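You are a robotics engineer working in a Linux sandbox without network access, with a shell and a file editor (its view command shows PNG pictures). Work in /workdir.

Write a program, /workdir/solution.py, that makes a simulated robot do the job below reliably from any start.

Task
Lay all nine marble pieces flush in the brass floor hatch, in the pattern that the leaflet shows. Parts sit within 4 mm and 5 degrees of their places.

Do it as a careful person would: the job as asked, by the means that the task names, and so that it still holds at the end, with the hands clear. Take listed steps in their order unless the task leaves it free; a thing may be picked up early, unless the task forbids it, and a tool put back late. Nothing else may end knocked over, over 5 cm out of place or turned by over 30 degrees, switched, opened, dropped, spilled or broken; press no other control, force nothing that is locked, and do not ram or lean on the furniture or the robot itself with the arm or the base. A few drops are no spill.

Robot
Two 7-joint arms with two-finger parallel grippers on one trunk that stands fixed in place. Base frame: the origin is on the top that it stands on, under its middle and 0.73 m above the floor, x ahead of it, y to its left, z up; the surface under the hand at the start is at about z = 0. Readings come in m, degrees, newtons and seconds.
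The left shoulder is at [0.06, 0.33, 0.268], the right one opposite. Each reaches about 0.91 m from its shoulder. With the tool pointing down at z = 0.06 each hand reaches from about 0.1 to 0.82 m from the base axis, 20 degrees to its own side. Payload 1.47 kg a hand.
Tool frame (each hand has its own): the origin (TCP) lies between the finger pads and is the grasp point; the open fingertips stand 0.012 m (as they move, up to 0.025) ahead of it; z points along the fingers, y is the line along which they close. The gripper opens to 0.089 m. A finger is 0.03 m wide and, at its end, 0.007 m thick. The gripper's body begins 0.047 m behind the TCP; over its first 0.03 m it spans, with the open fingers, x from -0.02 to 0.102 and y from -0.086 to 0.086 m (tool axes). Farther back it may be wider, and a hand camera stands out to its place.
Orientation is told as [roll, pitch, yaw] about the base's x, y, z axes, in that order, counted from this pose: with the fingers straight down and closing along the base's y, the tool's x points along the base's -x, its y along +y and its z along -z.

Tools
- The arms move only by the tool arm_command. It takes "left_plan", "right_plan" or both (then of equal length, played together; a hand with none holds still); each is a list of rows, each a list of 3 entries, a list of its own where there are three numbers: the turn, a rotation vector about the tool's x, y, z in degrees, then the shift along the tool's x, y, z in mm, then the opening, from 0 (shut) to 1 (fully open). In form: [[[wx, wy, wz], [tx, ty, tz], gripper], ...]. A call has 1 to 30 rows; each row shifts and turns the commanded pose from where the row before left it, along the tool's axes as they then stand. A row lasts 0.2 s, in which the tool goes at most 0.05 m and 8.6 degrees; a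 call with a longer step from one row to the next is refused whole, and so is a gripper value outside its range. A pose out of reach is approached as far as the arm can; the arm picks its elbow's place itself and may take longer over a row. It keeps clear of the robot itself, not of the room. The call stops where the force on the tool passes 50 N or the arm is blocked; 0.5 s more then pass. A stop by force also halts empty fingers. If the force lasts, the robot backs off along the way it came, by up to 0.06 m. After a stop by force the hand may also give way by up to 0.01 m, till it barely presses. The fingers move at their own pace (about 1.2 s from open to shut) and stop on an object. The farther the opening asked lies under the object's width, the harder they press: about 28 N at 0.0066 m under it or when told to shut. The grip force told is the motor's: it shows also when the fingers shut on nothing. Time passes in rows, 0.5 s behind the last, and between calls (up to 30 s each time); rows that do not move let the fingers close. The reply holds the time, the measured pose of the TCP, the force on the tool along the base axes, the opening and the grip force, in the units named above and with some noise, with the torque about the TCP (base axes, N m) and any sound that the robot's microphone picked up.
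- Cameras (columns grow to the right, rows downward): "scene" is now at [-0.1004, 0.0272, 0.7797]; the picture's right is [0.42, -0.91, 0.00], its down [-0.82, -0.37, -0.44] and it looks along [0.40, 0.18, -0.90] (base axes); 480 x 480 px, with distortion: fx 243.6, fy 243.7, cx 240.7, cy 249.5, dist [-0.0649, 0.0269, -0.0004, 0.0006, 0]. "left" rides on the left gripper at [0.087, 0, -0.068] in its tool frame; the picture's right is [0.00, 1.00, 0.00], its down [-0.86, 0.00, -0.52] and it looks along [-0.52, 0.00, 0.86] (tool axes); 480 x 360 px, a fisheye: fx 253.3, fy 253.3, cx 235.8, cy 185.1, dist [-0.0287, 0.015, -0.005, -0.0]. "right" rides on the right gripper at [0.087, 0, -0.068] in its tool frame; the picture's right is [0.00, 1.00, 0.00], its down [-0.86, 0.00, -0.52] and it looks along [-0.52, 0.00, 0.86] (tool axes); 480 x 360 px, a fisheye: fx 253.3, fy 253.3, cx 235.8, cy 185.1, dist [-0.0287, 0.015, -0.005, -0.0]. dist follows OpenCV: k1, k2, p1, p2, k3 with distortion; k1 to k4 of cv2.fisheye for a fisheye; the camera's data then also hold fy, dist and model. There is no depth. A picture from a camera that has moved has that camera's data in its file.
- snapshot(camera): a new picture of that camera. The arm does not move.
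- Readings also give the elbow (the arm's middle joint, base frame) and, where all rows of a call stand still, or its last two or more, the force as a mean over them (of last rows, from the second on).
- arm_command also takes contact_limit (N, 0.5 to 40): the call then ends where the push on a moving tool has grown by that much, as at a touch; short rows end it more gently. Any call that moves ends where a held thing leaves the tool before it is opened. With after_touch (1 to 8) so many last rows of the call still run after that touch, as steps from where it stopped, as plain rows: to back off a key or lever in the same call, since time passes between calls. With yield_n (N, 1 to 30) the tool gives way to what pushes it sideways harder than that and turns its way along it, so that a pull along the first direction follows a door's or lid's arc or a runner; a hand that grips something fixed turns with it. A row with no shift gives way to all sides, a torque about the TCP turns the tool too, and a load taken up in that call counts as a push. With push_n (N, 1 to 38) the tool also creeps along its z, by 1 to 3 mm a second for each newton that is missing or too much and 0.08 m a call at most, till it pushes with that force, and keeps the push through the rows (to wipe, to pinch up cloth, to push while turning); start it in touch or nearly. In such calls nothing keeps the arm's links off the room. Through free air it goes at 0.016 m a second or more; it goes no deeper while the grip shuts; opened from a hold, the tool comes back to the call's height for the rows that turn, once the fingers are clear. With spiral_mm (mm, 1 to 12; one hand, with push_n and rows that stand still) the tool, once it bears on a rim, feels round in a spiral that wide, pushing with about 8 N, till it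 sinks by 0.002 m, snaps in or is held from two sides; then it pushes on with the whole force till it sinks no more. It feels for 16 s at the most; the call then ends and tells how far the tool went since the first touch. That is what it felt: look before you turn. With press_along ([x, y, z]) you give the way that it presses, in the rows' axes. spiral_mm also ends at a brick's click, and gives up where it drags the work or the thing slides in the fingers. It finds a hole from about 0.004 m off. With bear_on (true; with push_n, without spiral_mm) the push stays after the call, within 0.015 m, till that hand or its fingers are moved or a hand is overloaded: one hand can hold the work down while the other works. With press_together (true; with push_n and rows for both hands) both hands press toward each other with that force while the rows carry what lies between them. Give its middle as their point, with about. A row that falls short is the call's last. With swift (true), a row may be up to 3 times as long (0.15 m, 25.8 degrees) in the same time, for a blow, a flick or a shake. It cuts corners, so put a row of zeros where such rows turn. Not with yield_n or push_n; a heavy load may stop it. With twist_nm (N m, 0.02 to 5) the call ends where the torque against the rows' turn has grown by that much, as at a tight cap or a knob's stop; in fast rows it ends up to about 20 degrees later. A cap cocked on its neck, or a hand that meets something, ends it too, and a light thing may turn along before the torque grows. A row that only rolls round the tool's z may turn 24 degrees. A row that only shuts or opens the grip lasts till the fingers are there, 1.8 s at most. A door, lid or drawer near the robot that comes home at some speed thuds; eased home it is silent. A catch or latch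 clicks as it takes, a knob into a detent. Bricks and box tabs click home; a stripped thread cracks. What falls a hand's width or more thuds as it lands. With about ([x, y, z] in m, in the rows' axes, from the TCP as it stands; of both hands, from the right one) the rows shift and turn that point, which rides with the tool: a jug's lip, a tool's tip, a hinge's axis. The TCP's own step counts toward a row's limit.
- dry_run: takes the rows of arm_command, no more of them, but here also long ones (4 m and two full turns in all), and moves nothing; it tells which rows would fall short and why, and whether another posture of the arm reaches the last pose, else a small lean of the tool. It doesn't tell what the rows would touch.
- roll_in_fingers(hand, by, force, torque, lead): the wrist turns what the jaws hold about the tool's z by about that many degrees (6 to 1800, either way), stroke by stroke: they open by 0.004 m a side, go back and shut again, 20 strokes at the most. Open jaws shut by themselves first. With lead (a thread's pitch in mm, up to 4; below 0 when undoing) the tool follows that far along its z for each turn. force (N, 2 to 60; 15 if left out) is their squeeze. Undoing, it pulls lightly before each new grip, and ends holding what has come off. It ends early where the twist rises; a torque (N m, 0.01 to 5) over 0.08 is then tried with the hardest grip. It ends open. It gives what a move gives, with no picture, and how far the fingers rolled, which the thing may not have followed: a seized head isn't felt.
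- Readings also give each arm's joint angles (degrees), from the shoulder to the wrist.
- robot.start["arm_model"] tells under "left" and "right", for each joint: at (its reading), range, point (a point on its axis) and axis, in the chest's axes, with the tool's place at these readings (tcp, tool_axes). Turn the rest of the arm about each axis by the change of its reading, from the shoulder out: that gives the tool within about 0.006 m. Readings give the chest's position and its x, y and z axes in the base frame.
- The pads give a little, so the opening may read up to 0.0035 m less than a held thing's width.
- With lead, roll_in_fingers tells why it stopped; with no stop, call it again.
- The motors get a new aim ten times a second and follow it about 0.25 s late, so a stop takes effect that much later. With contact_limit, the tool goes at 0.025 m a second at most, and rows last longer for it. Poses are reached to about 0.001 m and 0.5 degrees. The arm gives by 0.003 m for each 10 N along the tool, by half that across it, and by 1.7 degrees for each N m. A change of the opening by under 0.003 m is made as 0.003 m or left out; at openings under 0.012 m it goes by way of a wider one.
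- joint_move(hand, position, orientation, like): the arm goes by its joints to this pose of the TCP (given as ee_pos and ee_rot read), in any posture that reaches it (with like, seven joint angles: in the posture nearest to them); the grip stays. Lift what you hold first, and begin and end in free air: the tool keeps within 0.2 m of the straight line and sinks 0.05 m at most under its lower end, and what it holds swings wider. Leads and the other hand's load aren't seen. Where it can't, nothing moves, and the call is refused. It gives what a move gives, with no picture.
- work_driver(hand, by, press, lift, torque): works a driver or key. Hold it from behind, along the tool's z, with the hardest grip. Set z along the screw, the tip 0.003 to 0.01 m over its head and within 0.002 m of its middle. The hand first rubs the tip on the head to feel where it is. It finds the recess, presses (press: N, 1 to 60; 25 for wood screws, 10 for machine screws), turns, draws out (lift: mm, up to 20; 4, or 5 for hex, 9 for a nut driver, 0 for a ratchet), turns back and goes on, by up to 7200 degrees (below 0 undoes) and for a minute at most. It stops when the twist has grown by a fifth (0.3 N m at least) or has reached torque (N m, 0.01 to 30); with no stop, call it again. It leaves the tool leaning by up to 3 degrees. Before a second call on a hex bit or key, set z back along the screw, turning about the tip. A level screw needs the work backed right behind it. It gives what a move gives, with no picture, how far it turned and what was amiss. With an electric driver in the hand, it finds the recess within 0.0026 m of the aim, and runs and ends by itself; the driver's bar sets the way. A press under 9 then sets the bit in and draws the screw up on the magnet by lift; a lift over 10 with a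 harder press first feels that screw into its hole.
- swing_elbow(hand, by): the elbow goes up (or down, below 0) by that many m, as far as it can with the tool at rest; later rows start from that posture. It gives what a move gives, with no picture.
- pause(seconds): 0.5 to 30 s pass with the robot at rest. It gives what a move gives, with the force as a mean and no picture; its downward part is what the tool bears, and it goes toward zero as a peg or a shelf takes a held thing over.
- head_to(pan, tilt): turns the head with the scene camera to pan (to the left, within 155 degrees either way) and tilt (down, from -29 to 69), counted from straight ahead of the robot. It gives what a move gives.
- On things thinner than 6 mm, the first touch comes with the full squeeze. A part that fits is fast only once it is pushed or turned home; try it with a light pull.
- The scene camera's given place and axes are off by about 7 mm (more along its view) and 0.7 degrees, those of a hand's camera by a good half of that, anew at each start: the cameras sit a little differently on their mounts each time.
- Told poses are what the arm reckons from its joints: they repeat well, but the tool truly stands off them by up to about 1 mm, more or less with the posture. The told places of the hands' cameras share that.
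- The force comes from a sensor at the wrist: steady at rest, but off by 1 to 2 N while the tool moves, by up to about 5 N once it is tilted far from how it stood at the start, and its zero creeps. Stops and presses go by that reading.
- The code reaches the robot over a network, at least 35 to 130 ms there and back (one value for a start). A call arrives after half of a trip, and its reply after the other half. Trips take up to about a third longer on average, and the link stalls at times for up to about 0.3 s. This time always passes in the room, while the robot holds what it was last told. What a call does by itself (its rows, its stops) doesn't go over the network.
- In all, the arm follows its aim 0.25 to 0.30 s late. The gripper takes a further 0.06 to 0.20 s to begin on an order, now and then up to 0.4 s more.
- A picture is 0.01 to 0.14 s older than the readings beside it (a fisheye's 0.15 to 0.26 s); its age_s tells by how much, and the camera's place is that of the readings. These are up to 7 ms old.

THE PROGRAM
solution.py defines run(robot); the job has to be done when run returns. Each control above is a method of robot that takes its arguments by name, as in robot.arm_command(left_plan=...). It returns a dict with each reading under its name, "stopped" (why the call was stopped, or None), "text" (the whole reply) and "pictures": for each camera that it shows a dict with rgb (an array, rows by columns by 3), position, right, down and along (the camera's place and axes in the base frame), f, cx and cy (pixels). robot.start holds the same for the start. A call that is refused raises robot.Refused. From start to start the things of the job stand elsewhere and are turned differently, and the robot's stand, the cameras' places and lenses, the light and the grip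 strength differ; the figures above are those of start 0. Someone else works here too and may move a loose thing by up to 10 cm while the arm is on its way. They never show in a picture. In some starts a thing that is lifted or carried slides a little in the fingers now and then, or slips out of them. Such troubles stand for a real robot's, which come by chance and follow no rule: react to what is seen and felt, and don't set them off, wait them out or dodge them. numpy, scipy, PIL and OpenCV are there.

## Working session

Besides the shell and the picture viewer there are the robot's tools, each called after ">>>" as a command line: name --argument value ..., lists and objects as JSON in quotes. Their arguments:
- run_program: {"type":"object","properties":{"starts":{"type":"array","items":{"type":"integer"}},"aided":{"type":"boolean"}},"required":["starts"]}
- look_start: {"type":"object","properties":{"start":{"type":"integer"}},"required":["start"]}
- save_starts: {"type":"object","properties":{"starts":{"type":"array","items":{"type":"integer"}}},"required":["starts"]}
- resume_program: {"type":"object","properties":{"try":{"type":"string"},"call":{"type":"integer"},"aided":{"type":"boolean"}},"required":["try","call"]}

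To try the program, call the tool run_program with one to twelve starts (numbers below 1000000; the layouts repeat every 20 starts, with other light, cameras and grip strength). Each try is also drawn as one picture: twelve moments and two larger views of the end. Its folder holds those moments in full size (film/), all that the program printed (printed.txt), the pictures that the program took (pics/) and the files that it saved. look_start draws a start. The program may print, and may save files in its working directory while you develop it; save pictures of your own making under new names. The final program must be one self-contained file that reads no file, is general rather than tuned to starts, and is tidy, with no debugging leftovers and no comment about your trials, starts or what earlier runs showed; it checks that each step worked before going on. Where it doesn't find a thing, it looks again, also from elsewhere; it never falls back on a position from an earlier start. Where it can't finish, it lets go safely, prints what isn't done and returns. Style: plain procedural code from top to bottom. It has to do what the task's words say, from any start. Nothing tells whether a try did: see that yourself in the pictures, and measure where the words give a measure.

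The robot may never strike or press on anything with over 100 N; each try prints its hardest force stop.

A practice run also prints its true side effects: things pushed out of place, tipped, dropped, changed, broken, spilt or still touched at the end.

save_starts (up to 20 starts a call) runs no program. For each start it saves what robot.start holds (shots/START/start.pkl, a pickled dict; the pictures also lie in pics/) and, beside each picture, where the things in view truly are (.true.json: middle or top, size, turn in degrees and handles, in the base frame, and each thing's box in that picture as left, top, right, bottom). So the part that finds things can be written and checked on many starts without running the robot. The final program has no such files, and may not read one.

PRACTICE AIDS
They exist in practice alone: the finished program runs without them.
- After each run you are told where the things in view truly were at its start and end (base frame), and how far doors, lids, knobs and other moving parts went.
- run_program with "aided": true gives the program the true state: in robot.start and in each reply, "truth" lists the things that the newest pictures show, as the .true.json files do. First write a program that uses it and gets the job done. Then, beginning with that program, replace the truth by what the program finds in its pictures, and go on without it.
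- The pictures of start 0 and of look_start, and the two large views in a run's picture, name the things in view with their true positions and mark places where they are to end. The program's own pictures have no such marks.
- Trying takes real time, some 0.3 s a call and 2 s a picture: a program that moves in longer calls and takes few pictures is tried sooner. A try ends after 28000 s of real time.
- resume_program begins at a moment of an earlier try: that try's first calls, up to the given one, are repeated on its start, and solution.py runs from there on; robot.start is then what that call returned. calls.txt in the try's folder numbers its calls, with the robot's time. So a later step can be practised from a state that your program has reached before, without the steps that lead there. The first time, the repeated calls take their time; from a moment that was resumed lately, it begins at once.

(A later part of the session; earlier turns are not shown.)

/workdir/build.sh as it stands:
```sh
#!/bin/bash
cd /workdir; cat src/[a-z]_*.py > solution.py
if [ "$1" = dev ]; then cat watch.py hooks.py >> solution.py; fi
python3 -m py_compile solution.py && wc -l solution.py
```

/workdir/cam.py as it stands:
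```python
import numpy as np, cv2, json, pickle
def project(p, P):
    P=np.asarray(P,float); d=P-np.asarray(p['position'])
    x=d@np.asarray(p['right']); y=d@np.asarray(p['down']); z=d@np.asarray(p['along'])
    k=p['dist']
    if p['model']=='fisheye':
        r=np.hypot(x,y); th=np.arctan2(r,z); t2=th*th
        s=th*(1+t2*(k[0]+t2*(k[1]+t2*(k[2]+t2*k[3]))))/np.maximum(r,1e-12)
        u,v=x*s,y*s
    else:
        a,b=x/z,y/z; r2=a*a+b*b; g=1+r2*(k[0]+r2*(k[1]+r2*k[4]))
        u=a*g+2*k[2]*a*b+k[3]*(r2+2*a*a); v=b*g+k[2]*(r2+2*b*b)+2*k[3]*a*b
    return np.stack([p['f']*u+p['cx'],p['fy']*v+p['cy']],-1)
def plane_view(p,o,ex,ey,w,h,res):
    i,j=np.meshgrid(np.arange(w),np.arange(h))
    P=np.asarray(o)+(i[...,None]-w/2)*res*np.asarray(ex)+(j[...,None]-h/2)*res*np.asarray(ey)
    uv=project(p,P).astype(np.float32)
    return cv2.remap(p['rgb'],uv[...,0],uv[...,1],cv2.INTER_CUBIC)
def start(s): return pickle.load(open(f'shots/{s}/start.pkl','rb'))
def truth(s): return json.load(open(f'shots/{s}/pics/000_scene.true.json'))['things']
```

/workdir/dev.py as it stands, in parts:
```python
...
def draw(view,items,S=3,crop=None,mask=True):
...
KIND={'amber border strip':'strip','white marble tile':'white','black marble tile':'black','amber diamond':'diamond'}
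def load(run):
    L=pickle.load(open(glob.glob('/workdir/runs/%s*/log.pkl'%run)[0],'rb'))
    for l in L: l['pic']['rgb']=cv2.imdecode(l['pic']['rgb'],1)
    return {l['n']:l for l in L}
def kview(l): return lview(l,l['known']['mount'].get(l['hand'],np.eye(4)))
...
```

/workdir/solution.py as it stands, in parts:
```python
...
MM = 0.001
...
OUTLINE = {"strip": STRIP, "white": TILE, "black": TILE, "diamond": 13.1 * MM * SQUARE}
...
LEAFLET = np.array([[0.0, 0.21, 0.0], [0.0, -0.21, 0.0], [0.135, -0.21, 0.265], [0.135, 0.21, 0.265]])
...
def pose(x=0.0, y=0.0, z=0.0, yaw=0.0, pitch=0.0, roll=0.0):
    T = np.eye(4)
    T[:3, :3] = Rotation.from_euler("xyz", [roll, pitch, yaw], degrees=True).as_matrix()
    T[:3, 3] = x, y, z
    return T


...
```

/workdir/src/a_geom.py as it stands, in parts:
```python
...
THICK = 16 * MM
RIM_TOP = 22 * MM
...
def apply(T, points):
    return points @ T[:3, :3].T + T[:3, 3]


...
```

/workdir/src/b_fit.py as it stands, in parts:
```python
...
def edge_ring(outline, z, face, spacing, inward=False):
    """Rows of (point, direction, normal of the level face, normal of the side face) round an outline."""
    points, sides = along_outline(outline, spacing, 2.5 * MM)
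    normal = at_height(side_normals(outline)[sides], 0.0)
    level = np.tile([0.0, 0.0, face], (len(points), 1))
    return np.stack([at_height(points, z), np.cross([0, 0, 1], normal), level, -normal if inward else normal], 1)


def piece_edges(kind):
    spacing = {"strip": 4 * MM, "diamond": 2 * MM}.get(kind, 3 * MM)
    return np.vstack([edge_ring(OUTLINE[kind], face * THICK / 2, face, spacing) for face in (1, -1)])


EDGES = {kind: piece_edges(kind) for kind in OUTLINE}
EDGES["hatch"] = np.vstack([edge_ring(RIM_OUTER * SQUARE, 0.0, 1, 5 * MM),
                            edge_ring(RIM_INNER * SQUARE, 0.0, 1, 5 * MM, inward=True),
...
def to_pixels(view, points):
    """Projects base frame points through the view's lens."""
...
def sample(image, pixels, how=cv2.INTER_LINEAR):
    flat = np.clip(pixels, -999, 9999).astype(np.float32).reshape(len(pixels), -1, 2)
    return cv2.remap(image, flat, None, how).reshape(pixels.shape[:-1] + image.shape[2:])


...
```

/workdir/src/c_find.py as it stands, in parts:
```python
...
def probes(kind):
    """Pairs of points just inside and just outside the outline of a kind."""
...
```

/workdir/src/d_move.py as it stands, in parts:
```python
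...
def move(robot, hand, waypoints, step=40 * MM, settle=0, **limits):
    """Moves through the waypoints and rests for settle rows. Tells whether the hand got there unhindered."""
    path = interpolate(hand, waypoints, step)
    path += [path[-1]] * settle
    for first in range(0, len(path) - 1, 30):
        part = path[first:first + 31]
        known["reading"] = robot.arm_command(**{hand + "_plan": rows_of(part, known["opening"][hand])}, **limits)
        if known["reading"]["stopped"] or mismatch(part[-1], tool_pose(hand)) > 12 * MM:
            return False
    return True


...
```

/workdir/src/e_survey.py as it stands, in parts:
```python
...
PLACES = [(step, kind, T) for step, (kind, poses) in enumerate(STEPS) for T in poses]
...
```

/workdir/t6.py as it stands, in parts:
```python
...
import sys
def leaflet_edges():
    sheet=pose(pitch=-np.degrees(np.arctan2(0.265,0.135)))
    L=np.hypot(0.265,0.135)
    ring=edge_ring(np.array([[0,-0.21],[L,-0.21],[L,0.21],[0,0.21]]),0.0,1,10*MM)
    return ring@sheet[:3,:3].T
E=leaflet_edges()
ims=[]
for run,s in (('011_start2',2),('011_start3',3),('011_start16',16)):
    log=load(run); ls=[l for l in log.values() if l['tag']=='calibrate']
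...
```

```bash
cd /workdir; python3 - <<'E'
p='src/b_fit.py'; s=open(p).read()
s=s.replace('''EDGES = {kind: piece_edges(kind) for kind in OUTLINE}
''','''def leaflet_edges():
    sheet = pose(pitch=-np.degrees(np.arctan2(LEAFLET[2, 2], LEAFLET[2, 0])))[:3, :3]
    return edge_ring((LEAFLET @ sheet)[:, :2], 0.0, 1, 10 * MM) @ sheet.T


EDGES = {kind: piece_edges(kind) for kind in OUTLINE}
EDGES["leaflet"] = leaflet_edges()
''')
open(p,'w').write(s)
E
./build.sh dev; python3 -c "
from dev import *
E=EDGES['leaflet']; print(E[[0,10,60,90]].round(3))"; python3 -m pyflakes solution.py 2>&1 | head
```

```text
1310 solution.py
[[[ 0.     0.207  0.   ]
  [ 0.    -1.     0.   ]
  [-0.891  0.     0.454]
  [-0.454  0.    -0.891]]

 [[ 0.     0.104  0.   ]
  [ 0.    -1.     0.   ]
  [-0.891  0.     0.454]
  [-0.454  0.    -0.891]]

 [[ 0.091 -0.21   0.179]
  [ 0.454  0.     0.891]
  [-0.891  0.     0.454]
  [ 0.    -1.     0.   ]]

 [[ 0.135  0.     0.265]
  [ 0.     1.     0.   ]
  [-0.891  0.     0.454]
  [ 0.454  0.     0.891]]]
python3.13: No module named pyflakes
```

>>> run_program --starts '[16]' --aided true

```text
start 16: the program ran to its end; ended at 467 s after 340 calls; force stops 0; side effects: none; picture: runs/014_start16/film.png
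truly, at the start (base frame, m): floor hatch middle [0.347, 0.068, 0.011], turned 173.0 degrees; amber border strip middle [0.231, 0.28, 0.016], turned -90.0 degrees; white marble tile middle [0.247, -0.106, 0.016], turned 6.0 degrees; amber border strip middle [0.287, 0.28, 0.016], turned 90.0 degrees; black marble tile middle [0.324, -0.224, 0.016], turned 48.0 degrees; amber border strip middle [0.343, 0.28, 0.016], turned -90.0 degrees; white marble tile middle [0.373, -0.118, 0.016], turned 56.0 degrees; amber border strip middle [0.399, 0.28, 0.016], turned -90.0 degrees; black marble tile middle [0.232, -0.254, 0.016], turned -8.0 degrees; amber diamond middle [0.313, -0.159, 0.016], turned -84.0 degrees; leaflet middle [0.585, 0.011, 0.133], turned -90.0 degrees; blue parts board middle [0.313, -0.159, 0.004], turned -84.0 degrees; blue parts board middle [0.315, 0.28, 0.004], turned -90.0 degrees
truly, at the end (base frame, m): floor hatch middle [0.347, 0.068, 0.011], turned 173.0 degrees; amber border strip middle [0.34, 0.005, 0.014], turned -7.0 degrees; white marble tile middle [0.325, 0.097, 0.014], turned 83.0 degrees; amber border strip middle [0.285, 0.076, 0.014], turned -97.0 degrees; black marble tile middle [0.318, 0.045, 0.014], turned 173.0 degrees; amber border strip middle [0.41, 0.059, 0.014], turned 83.0 degrees; white marble tile middle [0.37, 0.038, 0.014], turned -97.0 degrees; amber border strip middle [0.356, 0.13, 0.014], turned 173.0 degrees; black marble tile middle [0.232, -0.254, 0.016], turned -8.0 degrees; amber diamond middle [0.313, -0.159, 0.016], turned -84.0 degrees; yellow napkin middle [0.287, 0.692, 0.023], its own corners [[0.274, 0.702, 0.007], [0.323, 0.627, 0.005], [0.292, 0.656, 0.046], [0.3, 0.744, 0.005]], 15%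 lying open; white linen tub middle [0.3, 0.695, 0.015], turned -90.0 degrees
```

```bash
cd /workdir; W=170 ./p 014 16 | grep -v "sight_piece\|follow_hatch" | sed -e 's/arm_command //' | head -230
```

```text
   #6 TRUTH [('hatch', (0.347, 0.068, 0.011), 173.0, 0), ('strip', (0.231, 0.28, 0.016), -90.0, 0), ('white', (0.247, -0.106, 0.016), 6.0, 0), ('strip', (0.287, 0.28, 0.0
#6 spot_hatch () -> True ([358.0 62.0 22.0|y-9.0], [522.0 4.0 0.0|y0.0])
   #10 TRUTH [('leaflet', (0.585, 0.011, 0.133), -90.0, 0)]
#19 calibrate (right) -> True ({left:[0.0 0.0 0.0|y0.0], right:[-0.6 -0.4 -2.3|y0.1 r0.1 p0.2]}, [347.2 66.7 22.0|y-7.5], [487.7 9.0 0.0|y-0.1])
#28 note_pieces ((view22, view25, view28)) -> None ((white, [373.3 -120.9 15.1|y55.6]), (white, [247.2 -107.9 15.9|y6.2]), (black, [231.5 -255.4 15.5|y-8.9]), (black, [32
#43 calibrate (left) -> True ({left:[0.5 1.5 -6.9|y-0.0 r-0.4 p-0.0], right:[-0.6 -0.4 -2.3|y0.1 r0.1 p0.2]}, [346.6 67.9 22.0|y-7.3], [491.9 15.3 -0.0|y0.2])
#52 note_pieces ((view46, view49, view52)) -> None ((white, [373.3 -120.9 15.1|y55.6]), (white, [247.2 -107.9 15.9|y6.2]), (black, [231.5 -255.4 15.5|y-8.9]), (black, [32
#52 best_plan ((5, 6, 7, 8), (0, 1)) -> (5, left, [0.0 0.0 23.9|y0.0], 1) 
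#60 creep (left, ([286.7 280.8 53.9|y89.9]), 4, 0.015) -> True [-86.4 203.8 31.7|y97.2 r0.0 p-0.1] w0.0344[0.1, 0.2, 0.2]
#61 creep (left, ([286.7 280.8 39.9|y89.9])) -> True [-85.9 203.6 17.9|y97.2 r-0.1 p-0.1] w0.0344[0.5, 0.3, -0.2]
#63 pick (left, 5, [0.0 0.0 23.9|y0.0]) -> [-0.0 0.0 23.9|y0.0 r0.0 p0.1] 
   #66 TRUTH [('strip', (0.287, 0.076, 0.051), -97.0, 1)]
#66 sight_held (view66, strip, [-0.0 0.0 23.9|y0.0 r0.0 p0.1]) -> [0.6 -0.4 24.2|y0.1 r0.0 p-0.2] 
   #68 TRUTH [('strip', (0.287, 0.076, 0.034), -97.0, 0)]
#68 sight_held (view68, strip, [0.6 -0.4 24.2|y0.1 r0.0 p-0.2]) -> [0.9 -0.5 24.6|y0.0 r0.1 p-0.2] 
      w [-60.2 -1.4 35.2|y-90.0 r0.1 p0.5] [0.2, 0.3, -1.2, -0.05, 0.02, 0.0]
#70 creep (left, ([287.1 74.9 48.5|y-97.2 r0.1 p0.2])) -> True [-60.0 -0.6 26.0|y-90.0 r0.3 p0.1] w0.0245[0.5, 0.1, -1.5]
      w [-60.2 -0.6 26.9|y-90.0 r0.4 p0.1] [0.5, 0.2, -1.7, -0.08, 0.05, 0.0]
#71 seat (left, strip, [287.1 74.9 48.5|y-97.2 r0.1 p0.2]) -> True 
#76 creep (left, ([286.8 75.9 64.2|y-96.8], [286.8 75.9 54.2|y-96.8]), 4, 0.005) -> True [-60.5 -0.2 31.7|y-89.6 r-0.1 p0.0] w0.0000[0.2, -0.1, 0.1]
   #77 left [0.2867, 0.0758, 0.0463] w 0.0 F [-0.2, 0.6, 3.1] TOUCH
#77 creep (left, ([286.8 75.9 42.7|y-96.8]), 10) -> False [-60.6 -0.2 24.3|y-89.5 r-0.1 p0.0] w0.0000[-0.2, 0.6, 3.1]
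#78 press_home (left, 1) -> True 
#81 creep (left, ([314.6 72.4 39.2|y-97.3]), 4, 0.003) -> True [-32.6 -0.2 16.9|y-90.1 r0.3 p0.2] w0.0000[-0.5, -0.2, 0.0]
#82 creep (left, ([302.7 73.9 39.2|y-97.3]), 6) -> True [-43.2 0.4 17.4|y-90.0 r-0.1 p0.0] w0.0000[1.4, 0.1, 1.1]
#83 snug (left, 1) -> True 
#83 lay (left, strip, [-0.0 0.0 23.9|y0.0 r0.0 p0.1], 1) -> None (1)
#83 work_on ((0, 1)) -> None ====================
#83 best_plan ((5, 6, 7), (0)) -> (5, left, [0.0 0.0 23.9|y0.0], 0) 
   #86 TRUTH [('strip', (0.285, 0.076, 0.014), -97.0, 0)]
#91 creep (left, ([342.6 280.2 53.9|y-90.0]), 4, 0.015) -> True [-31.2 209.4 31.9|y-82.5 r-0.2 p0.0] w0.0341[0.0, 0.1, 0.2]
#92 creep (left, ([342.6 280.2 39.9|y-90.0])) -> True [-31.1 209.4 17.9|y-83.0 r-0.2 p0.0] w0.0341[-0.1, 0.3, 0.0]
#94 pick (left, 5, [0.0 0.0 23.9|y0.0]) -> [0.3 0.0 24.0|y0.0] 
   #97 TRUTH [('strip', (0.407, 0.062, 0.05), 83.0, 0)]
#97 sight_held (view97, strip, [0.3 0.0 24.0|y0.0]) -> [-0.6 0.6 24.1|y-0.1 r0.1 p0.3] 
   #99 TRUTH [('strip', (0.407, 0.061, 0.034), 83.0, 0)]
#99 sight_held (view99, strip, [-0.6 0.6 24.1|y-0.1 r0.1 p0.3]) -> [-1.1 0.5 24.3|y-0.1 r0.2 p0.2] 
      w [61.0 -1.4 35.3|y89.5 r0.5 p-0.2] [0.3, 0.4, -1.5, -0.06, 0.04, 0.0]
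#101 creep (left, ([407.0 59.2 48.5|y82.7 r0.2 p-0.2])) -> True [60.8 -1.8 26.4|y90.0 r0.1 p-0.5] w0.0245[0.3, 0.2, -1.6]
      w [60.7 -1.6 26.6|y90.0 r-0.2 p-0.1] [0.4, 0.6, -1.4, -0.08, 0.04, 0.01]
#102 seat (left, strip, [407.0 59.2 48.5|y82.7 r0.2 p-0.2]) -> True 
#107 creep (left, ([406.6 60.4 64.2|y82.8], [406.6 60.4 54.2|y82.8]), 4, 0.005) -> True [61.4 0.6 32.1|y90.0 r0.1 p0.1] w0.0000[0.3, 0.2, -0.2]
#108 creep (left, ([406.6 60.4 42.7|y82.8]), 10) -> True [61.0 -0.1 24.1|y90.0] w0.0000[-0.9, 2.7, 7.3]
#109 press_home (left, 0) -> True 
#112 creep (left, ([378.9 64.0 39.2|y82.8]), 4, 0.003) -> True [32.5 0.7 17.6|y89.6 r0.4 p-0.3] w0.0000[-0.1, 0.2, -0.5]
   #113 left [0.3888, 0.0618, 0.0397] w 0.0 F [0.2, 0.5, -0.3] TOUCH
#113 creep (left, ([390.8 62.4 39.2|y82.8]), 6) -> False [42.6 -0.9 17.7|y90.1 r0.2 p0.1] w0.0000[0.2, 0.5, -0.3]
#114 snug (left, 0) -> True 
#114 lay (left, strip, [0.3 0.0 24.0|y0.0], 0) -> None (1, 0)
#114 work_on ((0)) -> None ====================
#114 best_plan ((5, 6), (2, 3)) -> (6, left, [0.0 0.0 23.9|y0.0], 2) 
   #118 TRUTH [('strip', (0.409, 0.059, 0.014), 83.0, 0)]
#123 creep (left, ([398.6 280.3 53.9|y-90.0]), 4, 0.015) -> True [25.2 217.1 32.4|y-83.1 r-0.1 p0.1] w0.0341[0.3, 0.4, -0.3]
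#124 creep (left, ([398.6 280.3 39.9|y-90.0])) -> True [25.4 217.4 18.5|y-82.6 r-0.0 p0.1] w0.0341[0.4, -0.1, 0.1]
#126 pick (left, 6, [0.0 0.0 23.9|y0.0]) -> [-0.7 0.0 24.1|y0.0 r0.0 p0.2] 
   #129 TRUTH [('strip', (0.354, 0.13, 0.05), 173.0, 0)]
#129 sight_held (view129, strip, [-0.7 0.0 24.1|y0.0 r0.0 p0.2]) -> [-1.3 -0.2 24.2|y0.1 r0.1 p0.2] 
   #131 TRUTH [('strip', (0.355, 0.13, 0.034), 173.0, 0)]
#131 sight_held (view131, strip, [-1.3 -0.2 24.2|y0.1 r0.1 p0.2]) -> [-1.4 -0.4 24.6|y0.1 r0.2 p0.2] 
      w [1.4 62.6 35.8|y180.0 r0.3 p-0.1] [0.4, 0.2, -1.6, -0.04, 0.04, -0.01]
   #133 left [0.3567, 0.1293, 0.0519] w 0.0245 F [0.3, 0.2, -1.6] TOUCH
#133 creep (left, ([356.2 129.5 48.5|y172.8 r0.2 p-0.2])) -> False [2.0 62.0 29.9|y180.0 r0.3 p-0.1] w0.0245[0.3, 0.2, -1.6]
      w [1.0 62.0 27.4|y-179.7 r0.1 p-0.3] [0.2, 0.1, -1.0, -0.02, 0.02, -0.01]
#134 seat (left, strip, [356.2 129.5 48.5|y172.8 r0.2 p-0.2]) -> True 
#139 creep (left, ([354.5 128.1 64.2|y173.0], [354.5 128.1 54.2|y173.0]), 4, 0.005) -> True [0.3 59.9 31.9|y-179.7 r0.1 p-0.3] w0.0000[0.7, 0.1, 0.0]
   #140 left [0.3551, 0.1282, 0.0464] w 0.0 F [0.8, 0.2, 0.1] TOUCH
#140 creep (left, ([354.5 128.1 42.7|y173.0]), 10) -> False [0.6 60.7 24.4|y-179.7 r-0.2 p0.1] w0.0000[0.8, 0.2, 0.1]
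#141 press_home (left, 2) -> True 
#144 creep (left, ([350.9 100.3 39.2|y172.7]), 4, 0.003) -> True [0.7 32.7 16.7|y179.8 r0.5 p0.0] w0.0000[0.4, 0.4, -0.2]
#145 creep (left, ([352.5 112.2 39.2|y172.7]), 6) -> True [0.0 43.8 17.4|y179.7 r-0.1 p0.2] w0.0000[0.0, -2.1, 0.2]
#146 snug (left, 2) -> True 
#146 lay (left, strip, [-0.7 0.0 24.1|y0.0 r0.0 p0.2], 2) -> None (1, 0, 2)
#146 work_on ((2, 3)) -> None ====================
#146 best_plan ((5), (3)) -> (5, left, [0.0 0.0 23.9|y0.0], 3) 
   #147 dry left hand would fall short: row 8 (row 8: the arm would meet the robot's body; short by 0.009 m and 3.0 degrees; another posture of the arm reaches the last p
   #148 dry left hand would fall short: row 12 (row 12: the arm would meet the robot's body; short by 0.009 m and 3.0 degrees; another posture of the arm reaches the last
   #149 dry left hand would fall short: row 12 (row 12: the arm would meet the robot's body; short by 0.009 m and 3.0 degrees; another posture of the arm reaches the last
   #150 dry left hand would fall short: row 12 (row 12: the arm would meet the robot's body; short by 0.009 m and 3.0 degrees; another posture of the arm reaches the last
   #151 dry left hand would fall short: row 13 (row 13: the arm would meet the robot's body; short by 0.009 m and 3.0 degrees; another posture of the arm reaches the last
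   #152 dry left hand would fall short: row 10 (row 10: the arm would meet the robot's body; short by 0.009 m and 3.0 degrees; another posture of the arm reaches the last
   #153 dry left hand would fall short: row 14 (row 14: the arm would meet the robot's body; short by 0.009 m and 3.0 degrees; another posture of the arm reaches the last
   #154 dry left hand would fall short: row 14 (row 14: the arm would meet the robot's body; short by 0.009 m and 3.0 degrees; another posture of the arm reaches the last
   #155 dry left hand would fall short: row 14 (row 14: the arm would meet the robot's body; short by 0.009 m and 3.0 degrees; another posture of the arm reaches the last
   #156 dry left hand would fall short: row 15 (row 15: the arm would meet the robot's body; short by 0.009 m and 3.0 degrees; another posture of the arm reaches the last
   #157 dry left hand would fall short: row 13 (row 13: the arm would meet the robot's body; short by 0.009 m and 3.0 degrees; another posture of the arm reaches the last
   #158 dry left hand would fall short: row 17 (row 17: the arm would meet the robot's body; short by 0.009 m and 3.0 degrees; another posture of the arm reaches the last
   #159 dry left hand would fall short: row 17 (row 17: the arm would meet the robot's body; short by 0.009 m and 3.0 degrees; another posture of the arm reaches the last
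   #160 dry left hand would fall short: row 17 (row 17: the arm would meet the robot's body; short by 0.009 m and 3.0 degrees; another posture of the arm reaches the last
   #161 dry left hand would fall short: row 18 (row 18: the arm would meet the robot's body; short by 0.009 m and 3.0 degrees; another posture of the arm reaches the last
#163 work_on ((3)) -> None ====================
#163 best_plan ((5), (3)) -> (5, left, [0.0 0.0 23.9|y180.0], 3) 
   #167 TRUTH [('strip', (0.356, 0.13, 0.014), 173.0, 0)]
#172 creep (left, ([230.5 280.5 53.9|y89.9]), 4, 0.015) -> True [-143.0 195.2 31.6|y97.2] w0.0341[0.4, -0.1, 0.1]
#173 creep (left, ([230.5 280.5 39.9|y89.9])) -> True [-142.7 197.0 17.2|y97.3 r-0.0 p0.1] w0.0341[0.1, 0.4, 0.1]
#175 pick (left, 5, [0.0 0.0 23.9|y180.0]) -> [0.9 0.0 23.2|y180.0 r0.0 p0.1] 
   #178 TRUTH [('strip', (0.339, 0.006, 0.049), -7.0, 0)]
#178 sight_held (view178, strip, [0.9 0.0 23.2|y180.0 r0.0 p0.1]) -> [1.9 -0.1 21.8|y-179.7 r1.5 p-0.9] 
   #180 TRUTH [('strip', (0.338, 0.006, 0.032), -7.0, 2)]
#180 sight_held (view180, strip, [1.9 -0.1 21.8|y-179.7 r1.5 p-0.9]) -> [0.1 -0.3 24.3|y-180.0 r1.0 p0.4] 
   #182 TRUTH [('strip', (0.34, 0.006, 0.035), -7.0, 1)]
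#182 sight_held (view182, strip, [0.1 -0.3 24.3|y-180.0 r1.0 p0.4]) -> [0.3 -0.5 24.3|y-180.0 r1.0 p0.5] 
      w [-0.5 -63.2 35.7|y-179.8 r-0.7 p0.5] [0.4, 0.4, -1.4, -0.07, 0.04, 0.01]
#184 creep (left, ([338.4 5.1 48.8|y172.7 r-1.0 p0.5])) -> True [-0.3 -63.1 26.4|y179.7 r-1.1 p0.2] w0.0245[-0.4, 0.0, -1.0]
      w [-0.5 -63.3 26.7|y-179.9 r-1.3 p0.7] [-0.2, 0.0, -0.9, -0.11, 0.02, -0.05]
#185 seat (left, strip, [338.4 5.1 48.8|y172.7 r-1.0 p0.5]) -> True 
#190 creep (left, ([339.3 7.9 64.2|y172.8], [339.3 7.9 54.2|y172.8]), 4, 0.005) -> True [0.7 -60.7 31.7|y-179.8 r0.0 p-0.2] w0.0000[0.5, 0.5, 0.1]
   #191 left [0.3387, 0.0072, 0.0464] w 0.0 F [0.2, 0.5, 0.2] TOUCH
#191 creep (left, ([339.3 7.9 42.7|y172.8]), 10) -> False [-0.5 -61.3 24.4|y-179.8 r0.1 p-0.1] w0.0000[0.2, 0.5, 0.2]
#192 press_home (left, 3) -> True 
#195 creep (left, ([342.8 35.7 39.2|y172.7]), 4, 0.003) -> True [-0.1 -32.7 17.5|y-179.9 r0.1 p-0.1] w0.0000[0.2, 0.5, -0.2]
#196 creep (left, ([341.3 23.8 39.2|y172.7]), 6) -> True [0.1 -44.3 18.1|y-179.9 r0.1 p0.0] w0.0000[0.1, 0.9, 0.0]
#197 snug (left, 3) -> True 
#197 lay (left, strip, [0.9 0.0 23.2|y180.0 r0.0 p0.1], 3) -> None (1, 0, 2, 3)
#197 work_on ((3)) -> None ====================
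#197 best_plan ((0, 1), (4, 5)) -> (1, left, [0.0 0.0 21.9|y0.0], 5) 
   #200 TRUTH [('strip', (0.34, 0.005, 0.014), -7.0, 0), ('strip', (0.41, 0.059, 0.014), 83.0, 0)]
#205 creep (left, ([246.9 -105.6 51.9|y6.2]), 4, 0.015) -> True [-77.4 -185.0 28.8|y13.4 r0.1 p0.2] w0.0592[0.2, 0.6, -0.1]
#206 creep (left, ([246.9 -105.6 37.9|y6.2])) -> True [-77.1 -185.3 16.5|y13.4 r0.1 p0.2] w0.0592[0.2, 0.5, -0.1]
#208 pick (left, 1, [0.0 0.0 21.9|y0.0]) -> [0.3 0.0 22.6|y0.0] 
   #211 TRUTH [('white', (0.328, 0.095, 0.049), 83.0, 0)]
#211 sight_held (view211, white, [0.3 0.0 22.6|y0.0]) -> [-2.6 0.4 24.7|y0.0 r0.6 p-2.2] 
   #213 TRUTH [('white', (0.326, 0.091, 0.037), 83.0, 3)]
#213 sight_held (view213, white, [-2.6 0.4 24.7|y0.0 r0.6 p-2.2]) -> [-2.7 0.3 24.5|y0.1 r0.6 p-2.3] 
      w [-23.3 21.7 35.9|y90.0 r0.6 p2.1] [0.3, 0.4, -0.5, -0.07, 0.03, 0.0]
#215 creep (left, ([327.0 92.5 47.2|y82.8 r0.6 p2.3])) -> True [-22.5 21.2 25.6|y90.0 r0.6 p2.1] w0.0493[0.6, 0.3, -0.9]
      w [-22.5 21.5 25.3|y90.5 r0.8 p2.7] [0.3, 0.4, -0.8, -0.06, 0.03, 0.0]
#216 seat (left, white, [327.0 92.5 47.2|y82.8 r0.6 p2.3]) -> True 
#221 creep (left, ([326.4 94.6 64.2|y83.2], [326.4 94.6 54.2|y83.2]), 4, 0.005) -> True [-23.6 23.2 32.6|y90.5 r-0.1 p0.0] w0.0000[0.6, 0.4, 0.1]
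#222 creep (left, ([326.4 94.6 42.7|y83.2]), 10) -> True [-23.3 23.7 24.2|y90.5 r-0.2 p0.1] w0.0000[-0.5, 0.3, 7.0]
#223 press_home (left, 5) -> True 
#226 creep (left, ([316.9 47.4 39.2|y82.7]), 4, 0.003) -> True [-27.2 -25.0 17.6|y90.0] w0.0000[0.3, 0.2, 0.3]
   #227 left [0.3177, 0.0578, 0.0394] w 0.0 F [0.0, -0.9, 0.3] TOUCH
#227 creep (left, ([318.4 59.3 39.2|y82.7]), 6) -> False [-27.5 -14.0 17.4|y90.0 r0.0 p0.2] w0.0000[0.0, -0.9, 0.3]
#231 creep (left, ([366.6 92.9 39.2|y82.7]), 4, 0.003) -> True [16.0 26.8 17.5|y90.0 r0.0 p0.1] w0.0000[0.1, 0.3, -0.2]
#232 creep (left, ([354.7 94.4 39.2|y82.7]), 6) -> True [5.8 26.9 17.6|y90.0 r-0.1 p0.2] w0.0000[1.0, 0.2, 0.7]
#233 snug (left, 5) -> True 
#233 lay (left, white, [0.3 0.0 22.6|y0.0], 5) -> None (1, 0, 2, 3, 5)
#233 work_on ((4, 5)) -> None ====================
#233 best_plan ((0), (4)) -> (0, left, [0.0 0.0 21.9|y0.0], 4) 
   #236 TRUTH [('white', (0.325, 0.097, 0.014), 83.0, 0)]
#241 creep (left, ([372.8 -117.9 51.9|y55.7]), 4, 0.015) -> True [49.0 -181.7 30.4|y63.1 r-0.2 p0.0] w0.0589[0.5, 0.2, 0.2]
#242 creep (left, ([372.8 -117.9 37.9|y55.7])) -> True [49.2 -181.2 14.5|y62.6 r-0.2 p0.0] w0.0589[0.4, 0.2, 0.1]
#244 pick (left, 0, [0.0 0.0 21.9|y0.0]) -> [-0.0 0.0 20.7|y0.0] 
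   #247 TRUTH [('white', (0.367, 0.043, 0.049), -97.0, 0)]
#247 sight_held (view247, white, [-0.0 0.0 20.7|y0.0]) -> [0.0 -0.4 20.9|y0.1 r-0.1 p-0.2] 
   #249 TRUTH [('white', (0.367, 0.042, 0.034), -97.0, 0)]
#249 sight_held (view249, white, [0.0 -0.4 20.9|y0.1 r-0.1 p-0.2]) -> [-0.3 -0.5 20.7|y0.1 r-0.2 p-0.3] 
      w [23.8 -23.0 32.0|y-90.0 r-0.2 p0.1] [0.3, 0.7, -0.7, -0.11, 0.02, 0.0]
#251 creep (left, ([367.3 42.2 46.5|y-97.2 r-0.2 p0.3])) -> True [24.0 -22.8 24.0|y-90.0 r0.0 p0.8] w0.0493[0.2, 0.1, -1.2]
      w [23.7 -22.6 25.0|y-90.0 r-0.2 p0.1] [0.2, 0.1, -1.2, -0.02, 0.02, 0.01]
#252 seat (left, white, [367.3 42.2 46.5|y-97.2 r-0.2 p0.3]) -> True 
#257 creep (left, ([367.0 41.7 64.2|y-97.2], [367.0 41.7 54.2|y-97.2]), 4, 0.005) -> True [24.1 -23.9 32.5|y-90.0 r-0.3 p0.1] w0.0000[0.2, 0.2, 0.1]
   #258 left [0.367, 0.0408, 0.0463] w 0.0 F [0.3, 0.5, 0.9] TOUCH
#258 creep (left, ([367.0 41.7 42.7|y-97.2]), 10) -> False [23.7 -24.5 24.3|y-89.4 r0.0 p-0.2] w0.0000[0.3, 0.5, 0.9]
#259 press_home (left, 4) -> True 
#262 creep (left, ([376.5 88.9 39.2|y-97.3]), 4, 0.003) -> True [27.1 24.4 16.8|y-90.1 r-0.2 p-0.4] w0.0000[0.2, 0.4, 0.2]
#263 creep (left, ([375.0 77.0 39.2|y-97.3]), 6) -> True [26.8 13.0 16.1|y-90.0 r0.0 p0.4] w0.0000[0.0, 1.0, 0.2]
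#267 creep (left, ([326.8 43.4 39.2|y-97.3]), 4, 0.003) -> True [-16.1 -27.2 16.9|y-90.1 r0.0 p-0.2] w0.0000[0.0, 0.5, 0.1]
#268 creep (left, ([338.7 41.9 39.2|y-97.3]), 6) -> True [-4.6 -27.8 17.2|y-90.1 r-0.4 p0.3] w0.0000[-2.4, 1.4, 1.4]
#269 snug (left, 4) -> True 
#269 lay (left, white, [-0.0 0.0 20.7|y0.0], 4) -> None (1, 0, 2, 3, 5, 4)
#269 work_on ((4)) -> None ====================
#269 best_plan ((0, 1), (6, 7)) -> (1, left, [0.0 0.0 21.9|y0.0], 7) 
   #270 dry left hand would fall short: row 6, 7, 8, 9, 10 (row 6: joint 1 at its end (1 is at the shoulder); short by 0.023 m and 16.0 degrees; another posture of the ar
#275 work_on ((6, 7)) -> None ====================
#275 best_plan ((0, 1), (6, 7)) -> (1, left, [0.0 0.0 21.9|y90.0], 7) 
   #279 TRUTH [('white', (0.37, 0.038, 0.014), -97.0, 0)]
#284 creep (left, ([323.4 -223.0 51.9|y138.5]), 4, 0.015) -> True [14.4 -292.0 29.7|y145.9 r0.0 p0.1] w0.0589[0.0, 0.0, 0.6]
#285 creep (left, ([323.4 -223.0 37.9|y138.5])) -> True [13.1 -291.5 15.3|y145.9 r0.0 p0.1] w0.0589[-0.1, 0.1, 0.2]
#287 pick (left, 1, [0.0 0.0 21.9|y90.0]) -> [0.7 0.0 21.3|y90.0 r-0.1 p0.0] 
   #290 TRUTH [('black', (0.318, 0.048, 0.05), 173.0, 0)]
#290 sight_held (view290, black, [0.7 0.0 21.3|y90.0 r-0.1 p0.0]) -> [1.5 -0.1 22.5|y89.9 r0.0 p-0.1] 
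   #292 TRUTH [('black', (0.319, 0.047, 0.035), 173.0, 0)]
#292 sight_held (view292, black, [1.5 -0.1 22.5|y89.9 r0.0 p-0.1]) -> [1.7 -0.4 23.1|y89.8 r0.1 p-0.2] 
      w [-24.8 -26.3 33.3|y-90.1 r0.5 p-0.1] [0.0, 0.2, -1.1, -0.04, 0.0, -0.01]
#294 creep (left, ([318.8 45.4 46.5|y-97.5 r0.2 p-0.1])) -> True [-24.0 -27.0 24.5|y-90.1 r0.2 p0.4] w0.0496[0.1, 0.3, -0.9]
      w [-24.1 -27.2 24.0|y-90.1 r0.0 p-0.3] [0.2, 0.5, -1.1, -0.07, 0.02, 0.0]
#295 seat (left, black, [318.8 45.4 46.5|y-97.5 r0.2 p-0.1]) -> True 
#300 creep (left, ([320.3 48.3 64.2|y-97.4], [320.3 48.3 54.2|y-97.4]), 4, 0.005) -> True [-22.9 -23.8 32.3|y-90.1 r0.0 p-0.3] w0.0000[0.3, 0.3, 0.3]
   #301 left [0.3206, 0.0475, 0.0464] w 0.0 F [0.0, 0.1, 0.1] TOUCH
#301 creep (left, ([320.3 48.3 42.7|y-97.4]), 10) -> False [-23.2 -24.4 24.4|y-90.6 r-0.2 p0.2] w0.0000[0.0, 0.1, 0.1]
#302 press_home (left, 7) -> True 
#305 creep (left, ([355.2 75.3 39.2|y-142.3]), 4, 0.003) -> True [7.1 7.3 17.0|y-135.1 r-0.2 p0.0] w0.0000[-0.2, 0.3, 0.1]
#306 creep (left, ([345.7 67.9 39.2|y-142.3]), 6) -> True [-0.4 -0.2 17.1|y-135.0 r0.3 p-0.1] w0.0000[0.5, 0.7, 0.2]
#307 snug (left, 7) -> True 
#307 lay (left, black, [0.7 0.0 21.3|y90.0 r-0.1 p0.0], 7) -> None (1, 0, 2, 3, 5, 4, 7)
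#307 work_on ((6, 7)) -> None ====================
#307 best_plan ((0), (6)) -> (0, right, [0.0 0.0 21.9|y90.0], 6) 
   #311 dry right hand would fall short: row 8 (row 8: the arm would meet the robot's body; short by 0.013 m and 3.0 degrees; another posture of the arm reaches the last 
   #312 dry right hand would fall short: row 12 (row 12: the arm would meet the robot's body; short by 0.013 m and 3.0 degrees; another posture of the arm reaches the las
   #313 dry right hand would fall short: row 12 (row 12: the arm would meet the robot's body; short by 0.013 m and 3.0 degrees; another posture of the arm reaches the las
   #314 dry right hand would fall short: row 11 (row 11: the arm would meet the robot's body; short by 0.013 m and 3.0 degrees; another posture of the arm reaches the las
   #318 TRUTH [('black', (0.318, 0.045, 0.014), 173.0, 0)]
#320 note_pieces ((view320), arr) -> None ((diamond, [313.2 -161.4 15.8|y5.6]))
#320 pick (right, 0, [0.0 0.0 21.9|y90.0]) -> None 
#320 work_on ((6)) -> None ====================
#326 note_pieces ((view323, view326), arr) -> None ((diamond, [313.2 -161.4 15.8|y5.6]))
#332 note_pieces ((view329, view332), arr) -> None ((diamond, [313.2 -161.4 15.8|y5.6]), (black, [377.2 88.4 12.8|y-7.5 r-1.3 p-7.1]))
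#332 search (black) -> None 
#332 best_plan ((1), (6)) -> None 
#332 work_on ((6)) -> None ====================
#332 best_plan ((1), (6)) -> None 
#332 work_on ((6)) -> None ====================
#332 best_plan ((1), (6)) -> None 
#332 work_on ((6)) -> None ====================
#332 best_plan ((1), (6)) -> None 
#332 work_on ((6)) -> None ====================
#332 best_plan ((1), (6)) -> None 
#332 work_on ((6)) -> None ====================
#332 best_plan ((1), (6)) -> None 
#332 work_on ((6)) -> None ====================
#338 inspect () -> None 
END calls 340 real 636 laid [1, 0, 2, 3, 5, 4, 7]
```

```bash
cd /workdir; W=200 ./p 014 16 | grep "^#3[12][0-9] sight_piece"; python3 - <<'E'
from dev import *
log=load('014_start16')
print([ (n,l['tag']) for n,l in log.items() if n>310])
T=pose(0.232,-0.254,0.016,-8)
ims=[draw(kview(log[n]),[(EDGES['black'],T)],2) for n in (318,320,329,332)]
sheet(ims,2)
E
```

```text
#318 sight_piece ((view318), 0) -> True ([232.1 -252.9 14.2|y-8.7], 0.8446)
#320 sight_piece ((view318, view320), 0) -> False ([285.0 -240.5 15.8|y-85.9 r11.6 p8.5], 0.6096)
[(318, 'pick'), (320, 'pick'), (323, 'look_from'), (326, 'look_from'), (329, 'look_from'), (332, 'look_from'), (335, 'look_from'), (338, 'look_from')]
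```

View /workdir/v/a.png

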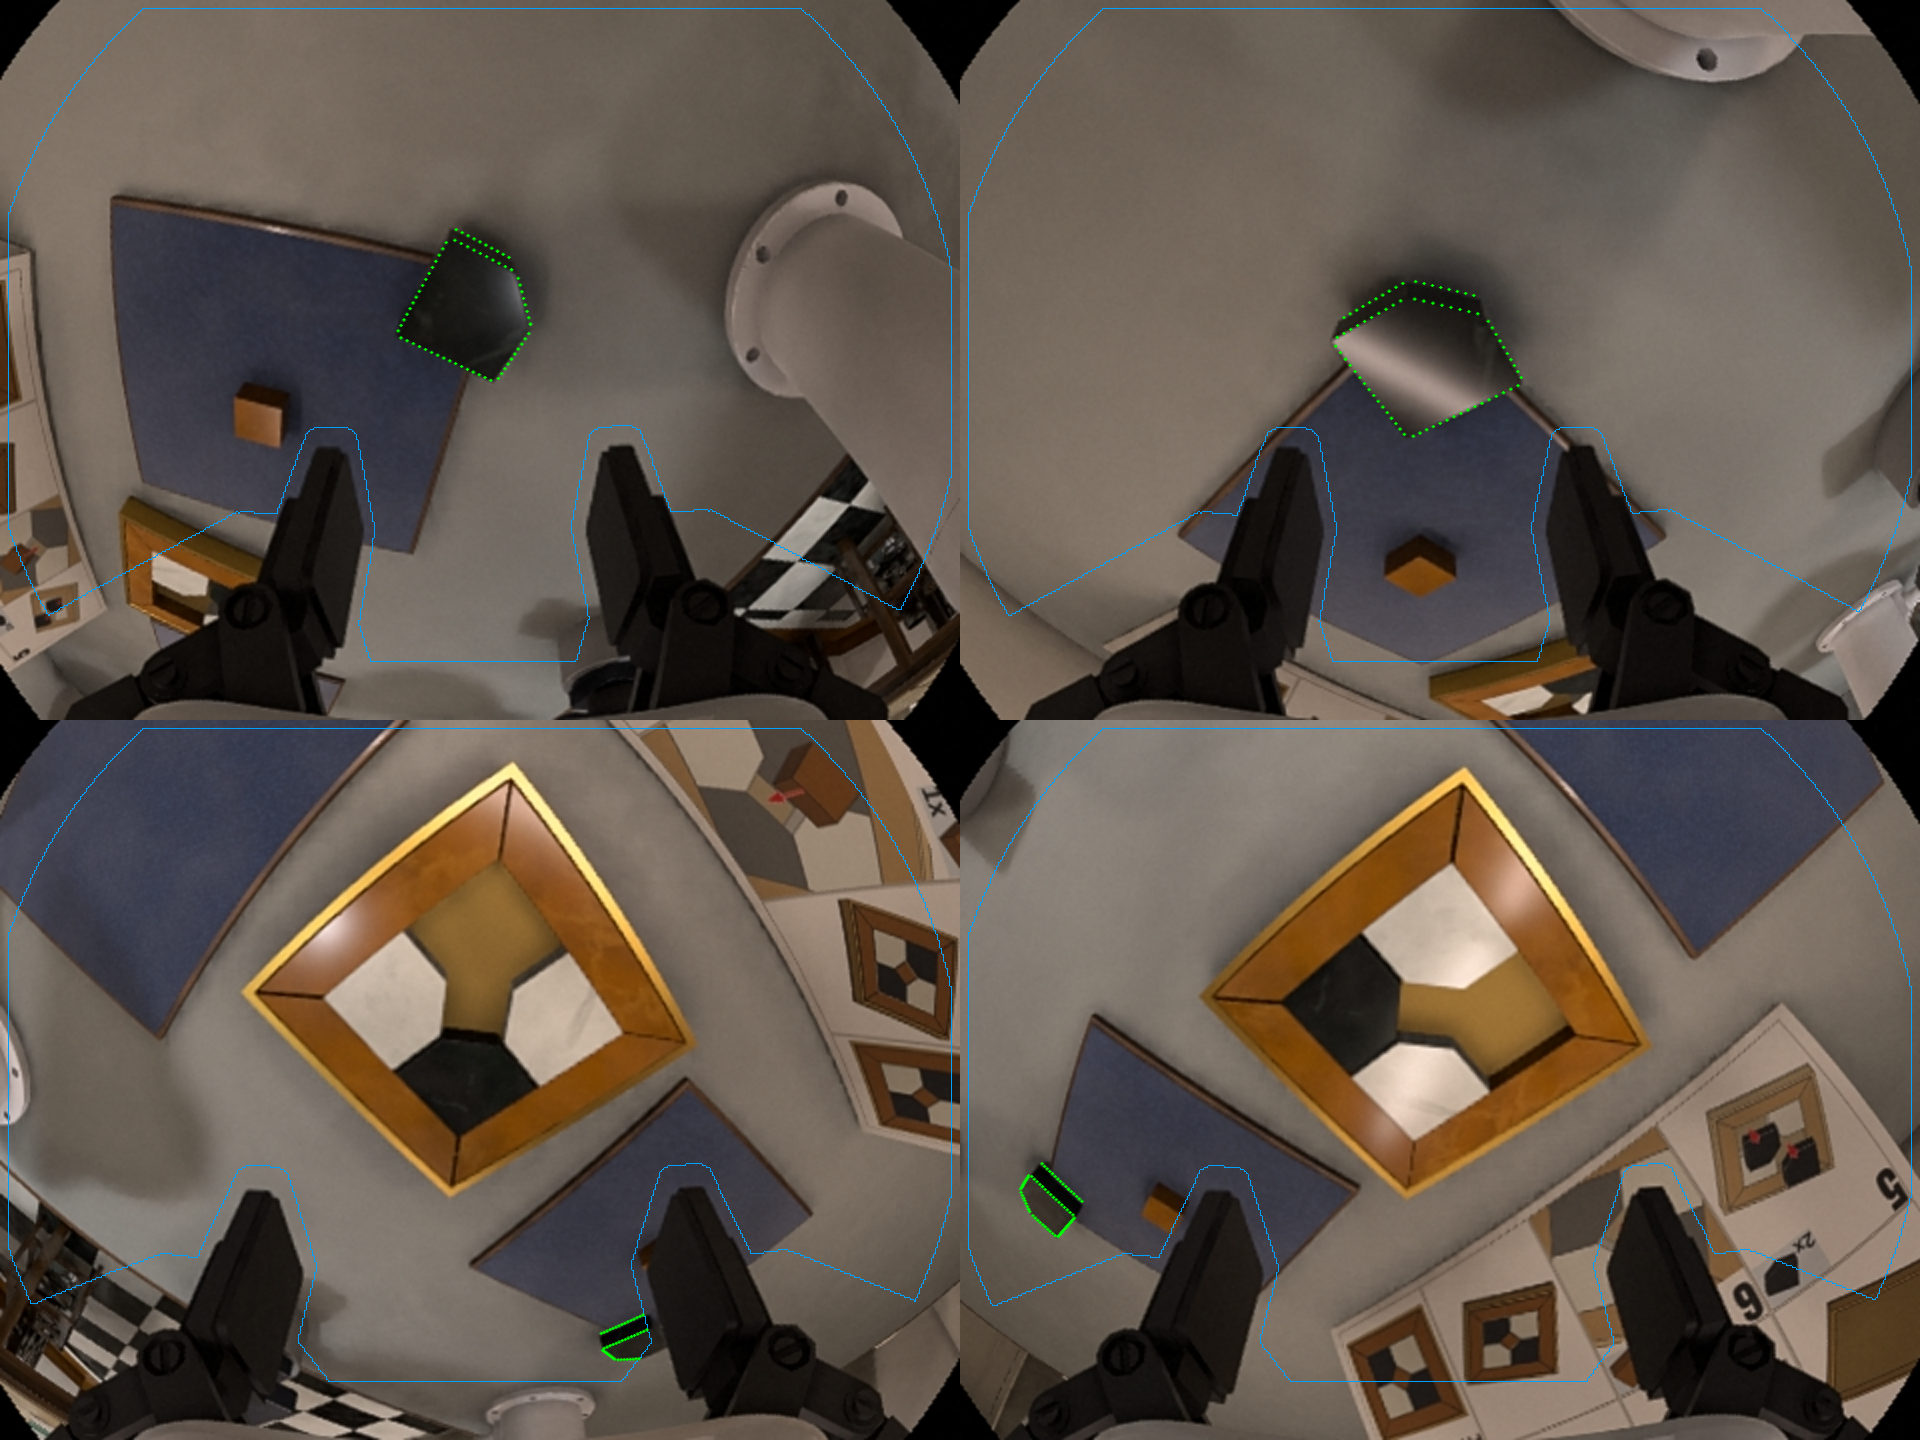

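```bash
cd /workdir; cat > t8.py <<'E'
from t5 import *
def tones(view,kind,T):
    pts=np.vstack([probes(kind)[0]*s for s in (0.4,0.8)])+[0,0,THICK/2]
    px=to_pixels(view,apply(T,pts))[:,None]
    seen=sample(view['clear'],px,cv2.INTER_NEAREST)[:,0]>0
    if seen.sum()<len(seen)*0.6: return None
    rgb=sample(view['image'],px)[seen,0]
    return np.median(np.sqrt(rgb+10),0)
if __name__=='__main__':
  import sys
  for run in sys.argv[1:]:
    log=load(run); out={}
    for n,l in log.items():
        if l['hand']=='scene' or not l['truth']: continue
        v=kview(l)
        for t in l['truth']:
            if t['name'] in KIND and t['tilt']<3 and t['centre'][2]<0.02:
                k=KIND[t['name']]; c=tones(v,k,pose(*t['centre'],t['yaw']))
                if c is not None and l['tag']!='align': out.setdefault((l['hand'],k),[]).append(c)
            if t['name']=='floor hatch' and l['tag']=='calibrate':
                for p in PLACES[4:]:
                    c=tones(v,p[1],pose(*t['centre'][:2],RIM_TOP,t['yaw'])@p[2])
                    if c is not None: out.setdefault((l['hand'],'brass'),[]).append(c)
    for k in sorted(out):
        c=np.array(out[k]); q=lambda x:np.round(np.percentile(x,[3,50,97]),2)
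        print(run,k,len(c),'max',q(c.max(1)),'chroma',q(np.ptp(c,axis=1)),'R/G',q(c[:,0]/c[:,1]),'hue',q((c[:,0]-c[:,1])/np.maximum(np.ptp(c,axis=1),1)))
E
python3 t8.py 014_start16 011_start2 011_start3 005_start1
```

```text
014_start16 ('left', 'black') 11 max [4.99 5.12 5.69] chroma [0.13 0.17 0.23] R/G [0.96 0.97 0.99] hue [-0.23 -0.14 -0.07]
014_start16 ('left', 'brass') 20 max [ 9.91 11.05 12.62] chroma [3.05 3.61 4.09] R/G [1.08 1.1  1.11] hue [0.26 0.28 0.3 ]
014_start16 ('left', 'diamond') 7 max [ 9.24 10.04 10.72] chroma [1.52 4.77 5.47] R/G [1.09 1.22 1.23] hue [0.34 0.37 0.59]
014_start16 ('left', 'strip') 69 max [ 9.42 10.85 12.57] chroma [1.86 5.29 6.48] R/G [1.09 1.22 1.24] hue [0.32 0.36 0.56]
014_start16 ('left', 'white') 16 max [10.43 12.82 14.19] chroma [0.09 0.23 0.42] R/G [0.99 1.   1.01] hue [-0.09 -0.01  0.08]
014_start16 ('right', 'black') 20 max [5.21 5.81 8.97] chroma [0.22 0.51 0.89] R/G [1.01 1.03 1.06] hue [0.03 0.14 0.5 ]
014_start16 ('right', 'brass') 20 max [ 9.84 11.39 12.91] chroma [3.74 4.35 4.9 ] R/G [1.15 1.16 1.17] hue [0.34 0.36 0.37]
014_start16 ('right', 'diamond') 9 max [10.66 11.1  11.56] chroma [4.69 6.07 6.46] R/G [1.25 1.28 1.29] hue [0.37 0.41 0.49]
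014_start16 ('right', 'strip') 19 max [10.68 11.72 12.52] chroma [4.68 6.34 7.18] R/G [1.24 1.28 1.3 ] hue [0.37 0.4  0.51]
014_start16 ('right', 'white') 18 max [12.79 13.46 15.16] chroma [1.09 1.29 1.4 ] R/G [1.04 1.05 1.05] hue [0.46 0.48 0.53]
011_start2 ('left', 'black') 16 max [ 5.08  6.32 11.59] chroma [0.28 0.48 1.05] R/G [0.99 1.02 1.05] hue [-0.05  0.13  0.5 ]
011_start2 ('left', 'brass') 20 max [10.01 12.04 13.32] chroma [3.7  4.55 4.97] R/G [1.13 1.14 1.15] hue [0.32 0.33 0.35]
011_start2 ('left', 'diamond') 14 max [11.07 11.96 13.88] chroma [2.42 6.41 7.  ] R/G [1.11 1.27 1.29] hue [0.37 0.39 0.57]
011_start2 ('left', 'strip') 98 max [10.21 12.05 13.8 ] chroma [2.75 6.61 7.47] R/G [1.12 1.28 1.29] hue [0.36 0.38 0.56]
011_start2 ('left', 'white') 23 max [12.42 14.08 15.04] chroma [1.1  1.24 1.38] R/G [1.03 1.04 1.04] hue [0.39 0.42 0.46]
011_start2 ('right', 'black') 7 max [5.38 5.94 6.49] chroma [0.15 0.24 0.27] R/G [0.96 0.97 0.98] hue [-0.27 -0.19 -0.11]
011_start2 ('right', 'brass') 20 max [10.26 11.87 12.81] chroma [3.3  3.95 4.19] R/G [1.09 1.1  1.11] hue [0.25 0.28 0.29]
011_start2 ('right', 'diamond') 3 max [10.83 11.63 11.66] chroma [4.56 5.78 6.34] R/G [1.2  1.23 1.23] hue [0.35 0.35 0.42]
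011_start2 ('right', 'strip') 5 max [11.49 11.83 12.18] chroma [5.55 6.4  6.67] R/G [1.21 1.23 1.23] hue [0.33 0.34 0.37]
011_start2 ('right', 'white') 13 max [13.06 13.95 15.25] chroma [0.18 0.33 0.42] R/G [0.99 1.   1.  ] hue [-0.15 -0.05  0.02]
011_start3 ('left', 'black') 6 max [5.76 5.99 7.16] chroma [0.66 0.71 0.74] R/G [1.01 1.03 1.03] hue [0.07 0.16 0.2 ]
011_start3 ('left', 'brass') 20 max [ 9.11 10.93 12.74] chroma [3.49 4.29 4.92] R/G [1.13 1.14 1.16] hue [0.31 0.32 0.34]
011_start3 ('left', 'diamond') 9 max [10.85 10.98 11.35] chroma [4.82 5.   5.22] R/G [1.23 1.24 1.24] hue [0.41 0.42 0.44]
011_start3 ('left', 'strip') 110 max [ 9.39 11.07 12.41] chroma [3.59 6.36 7.22] R/G [1.17 1.27 1.28] hue [0.34 0.36 0.5 ]
011_start3 ('left', 'white') 9 max [12.5  13.32 13.7 ] chroma [1.23 1.32 1.37] R/G [1.03 1.03 1.04] hue [0.31 0.32 0.35]
011_start3 ('right', 'black') 6 max [5.96 6.34 6.87] chroma [0.52 0.62 0.68] R/G [0.98 1.01 1.02] hue [-0.09  0.07  0.14]
011_start3 ('right', 'brass') 20 max [10.53 12.25 13.95] chroma [4.07 4.78 5.41] R/G [1.13 1.14 1.15] hue [0.31 0.32 0.33]
011_start3 ('right', 'diamond') 4 max [11.94 12.04 12.52] chroma [5.92 6.73 7.29] R/G [1.25 1.27 1.28] hue [0.35 0.39 0.42]
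011_start3 ('right', 'strip') 4 max [12.18 12.62 12.91] chroma [7.13 7.32 7.97] R/G [1.26 1.27 1.28] hue [0.34 0.35 0.38]
011_start3 ('right', 'white') 6 max [13.41 14.36 15.  ] chroma [1.48 1.52 1.57] R/G [1.03 1.03 1.03] hue [0.27 0.3  0.3 ]Traceback (most recent call last):
  File "/workdir/t8.py", line 12, in <module>
    log=load(run); out={}
  File "/workdir/dev.py", line 30, in load
    for l in L: l['pic']['rgb']=cv2.imdecode(l['pic']['rgb'],1)
                                ~~~~~~~~~~~~^^^^^^^^^^^^^^^^^^^
cv2.error: OpenCV(4.12.0) /io/opencv/modules/imgcodecs/src/loadsave.cpp:1268: error: (-215:Assertion failed) buf.checkVector(1, CV_8U) > 0 in function 'imdecode_'
```

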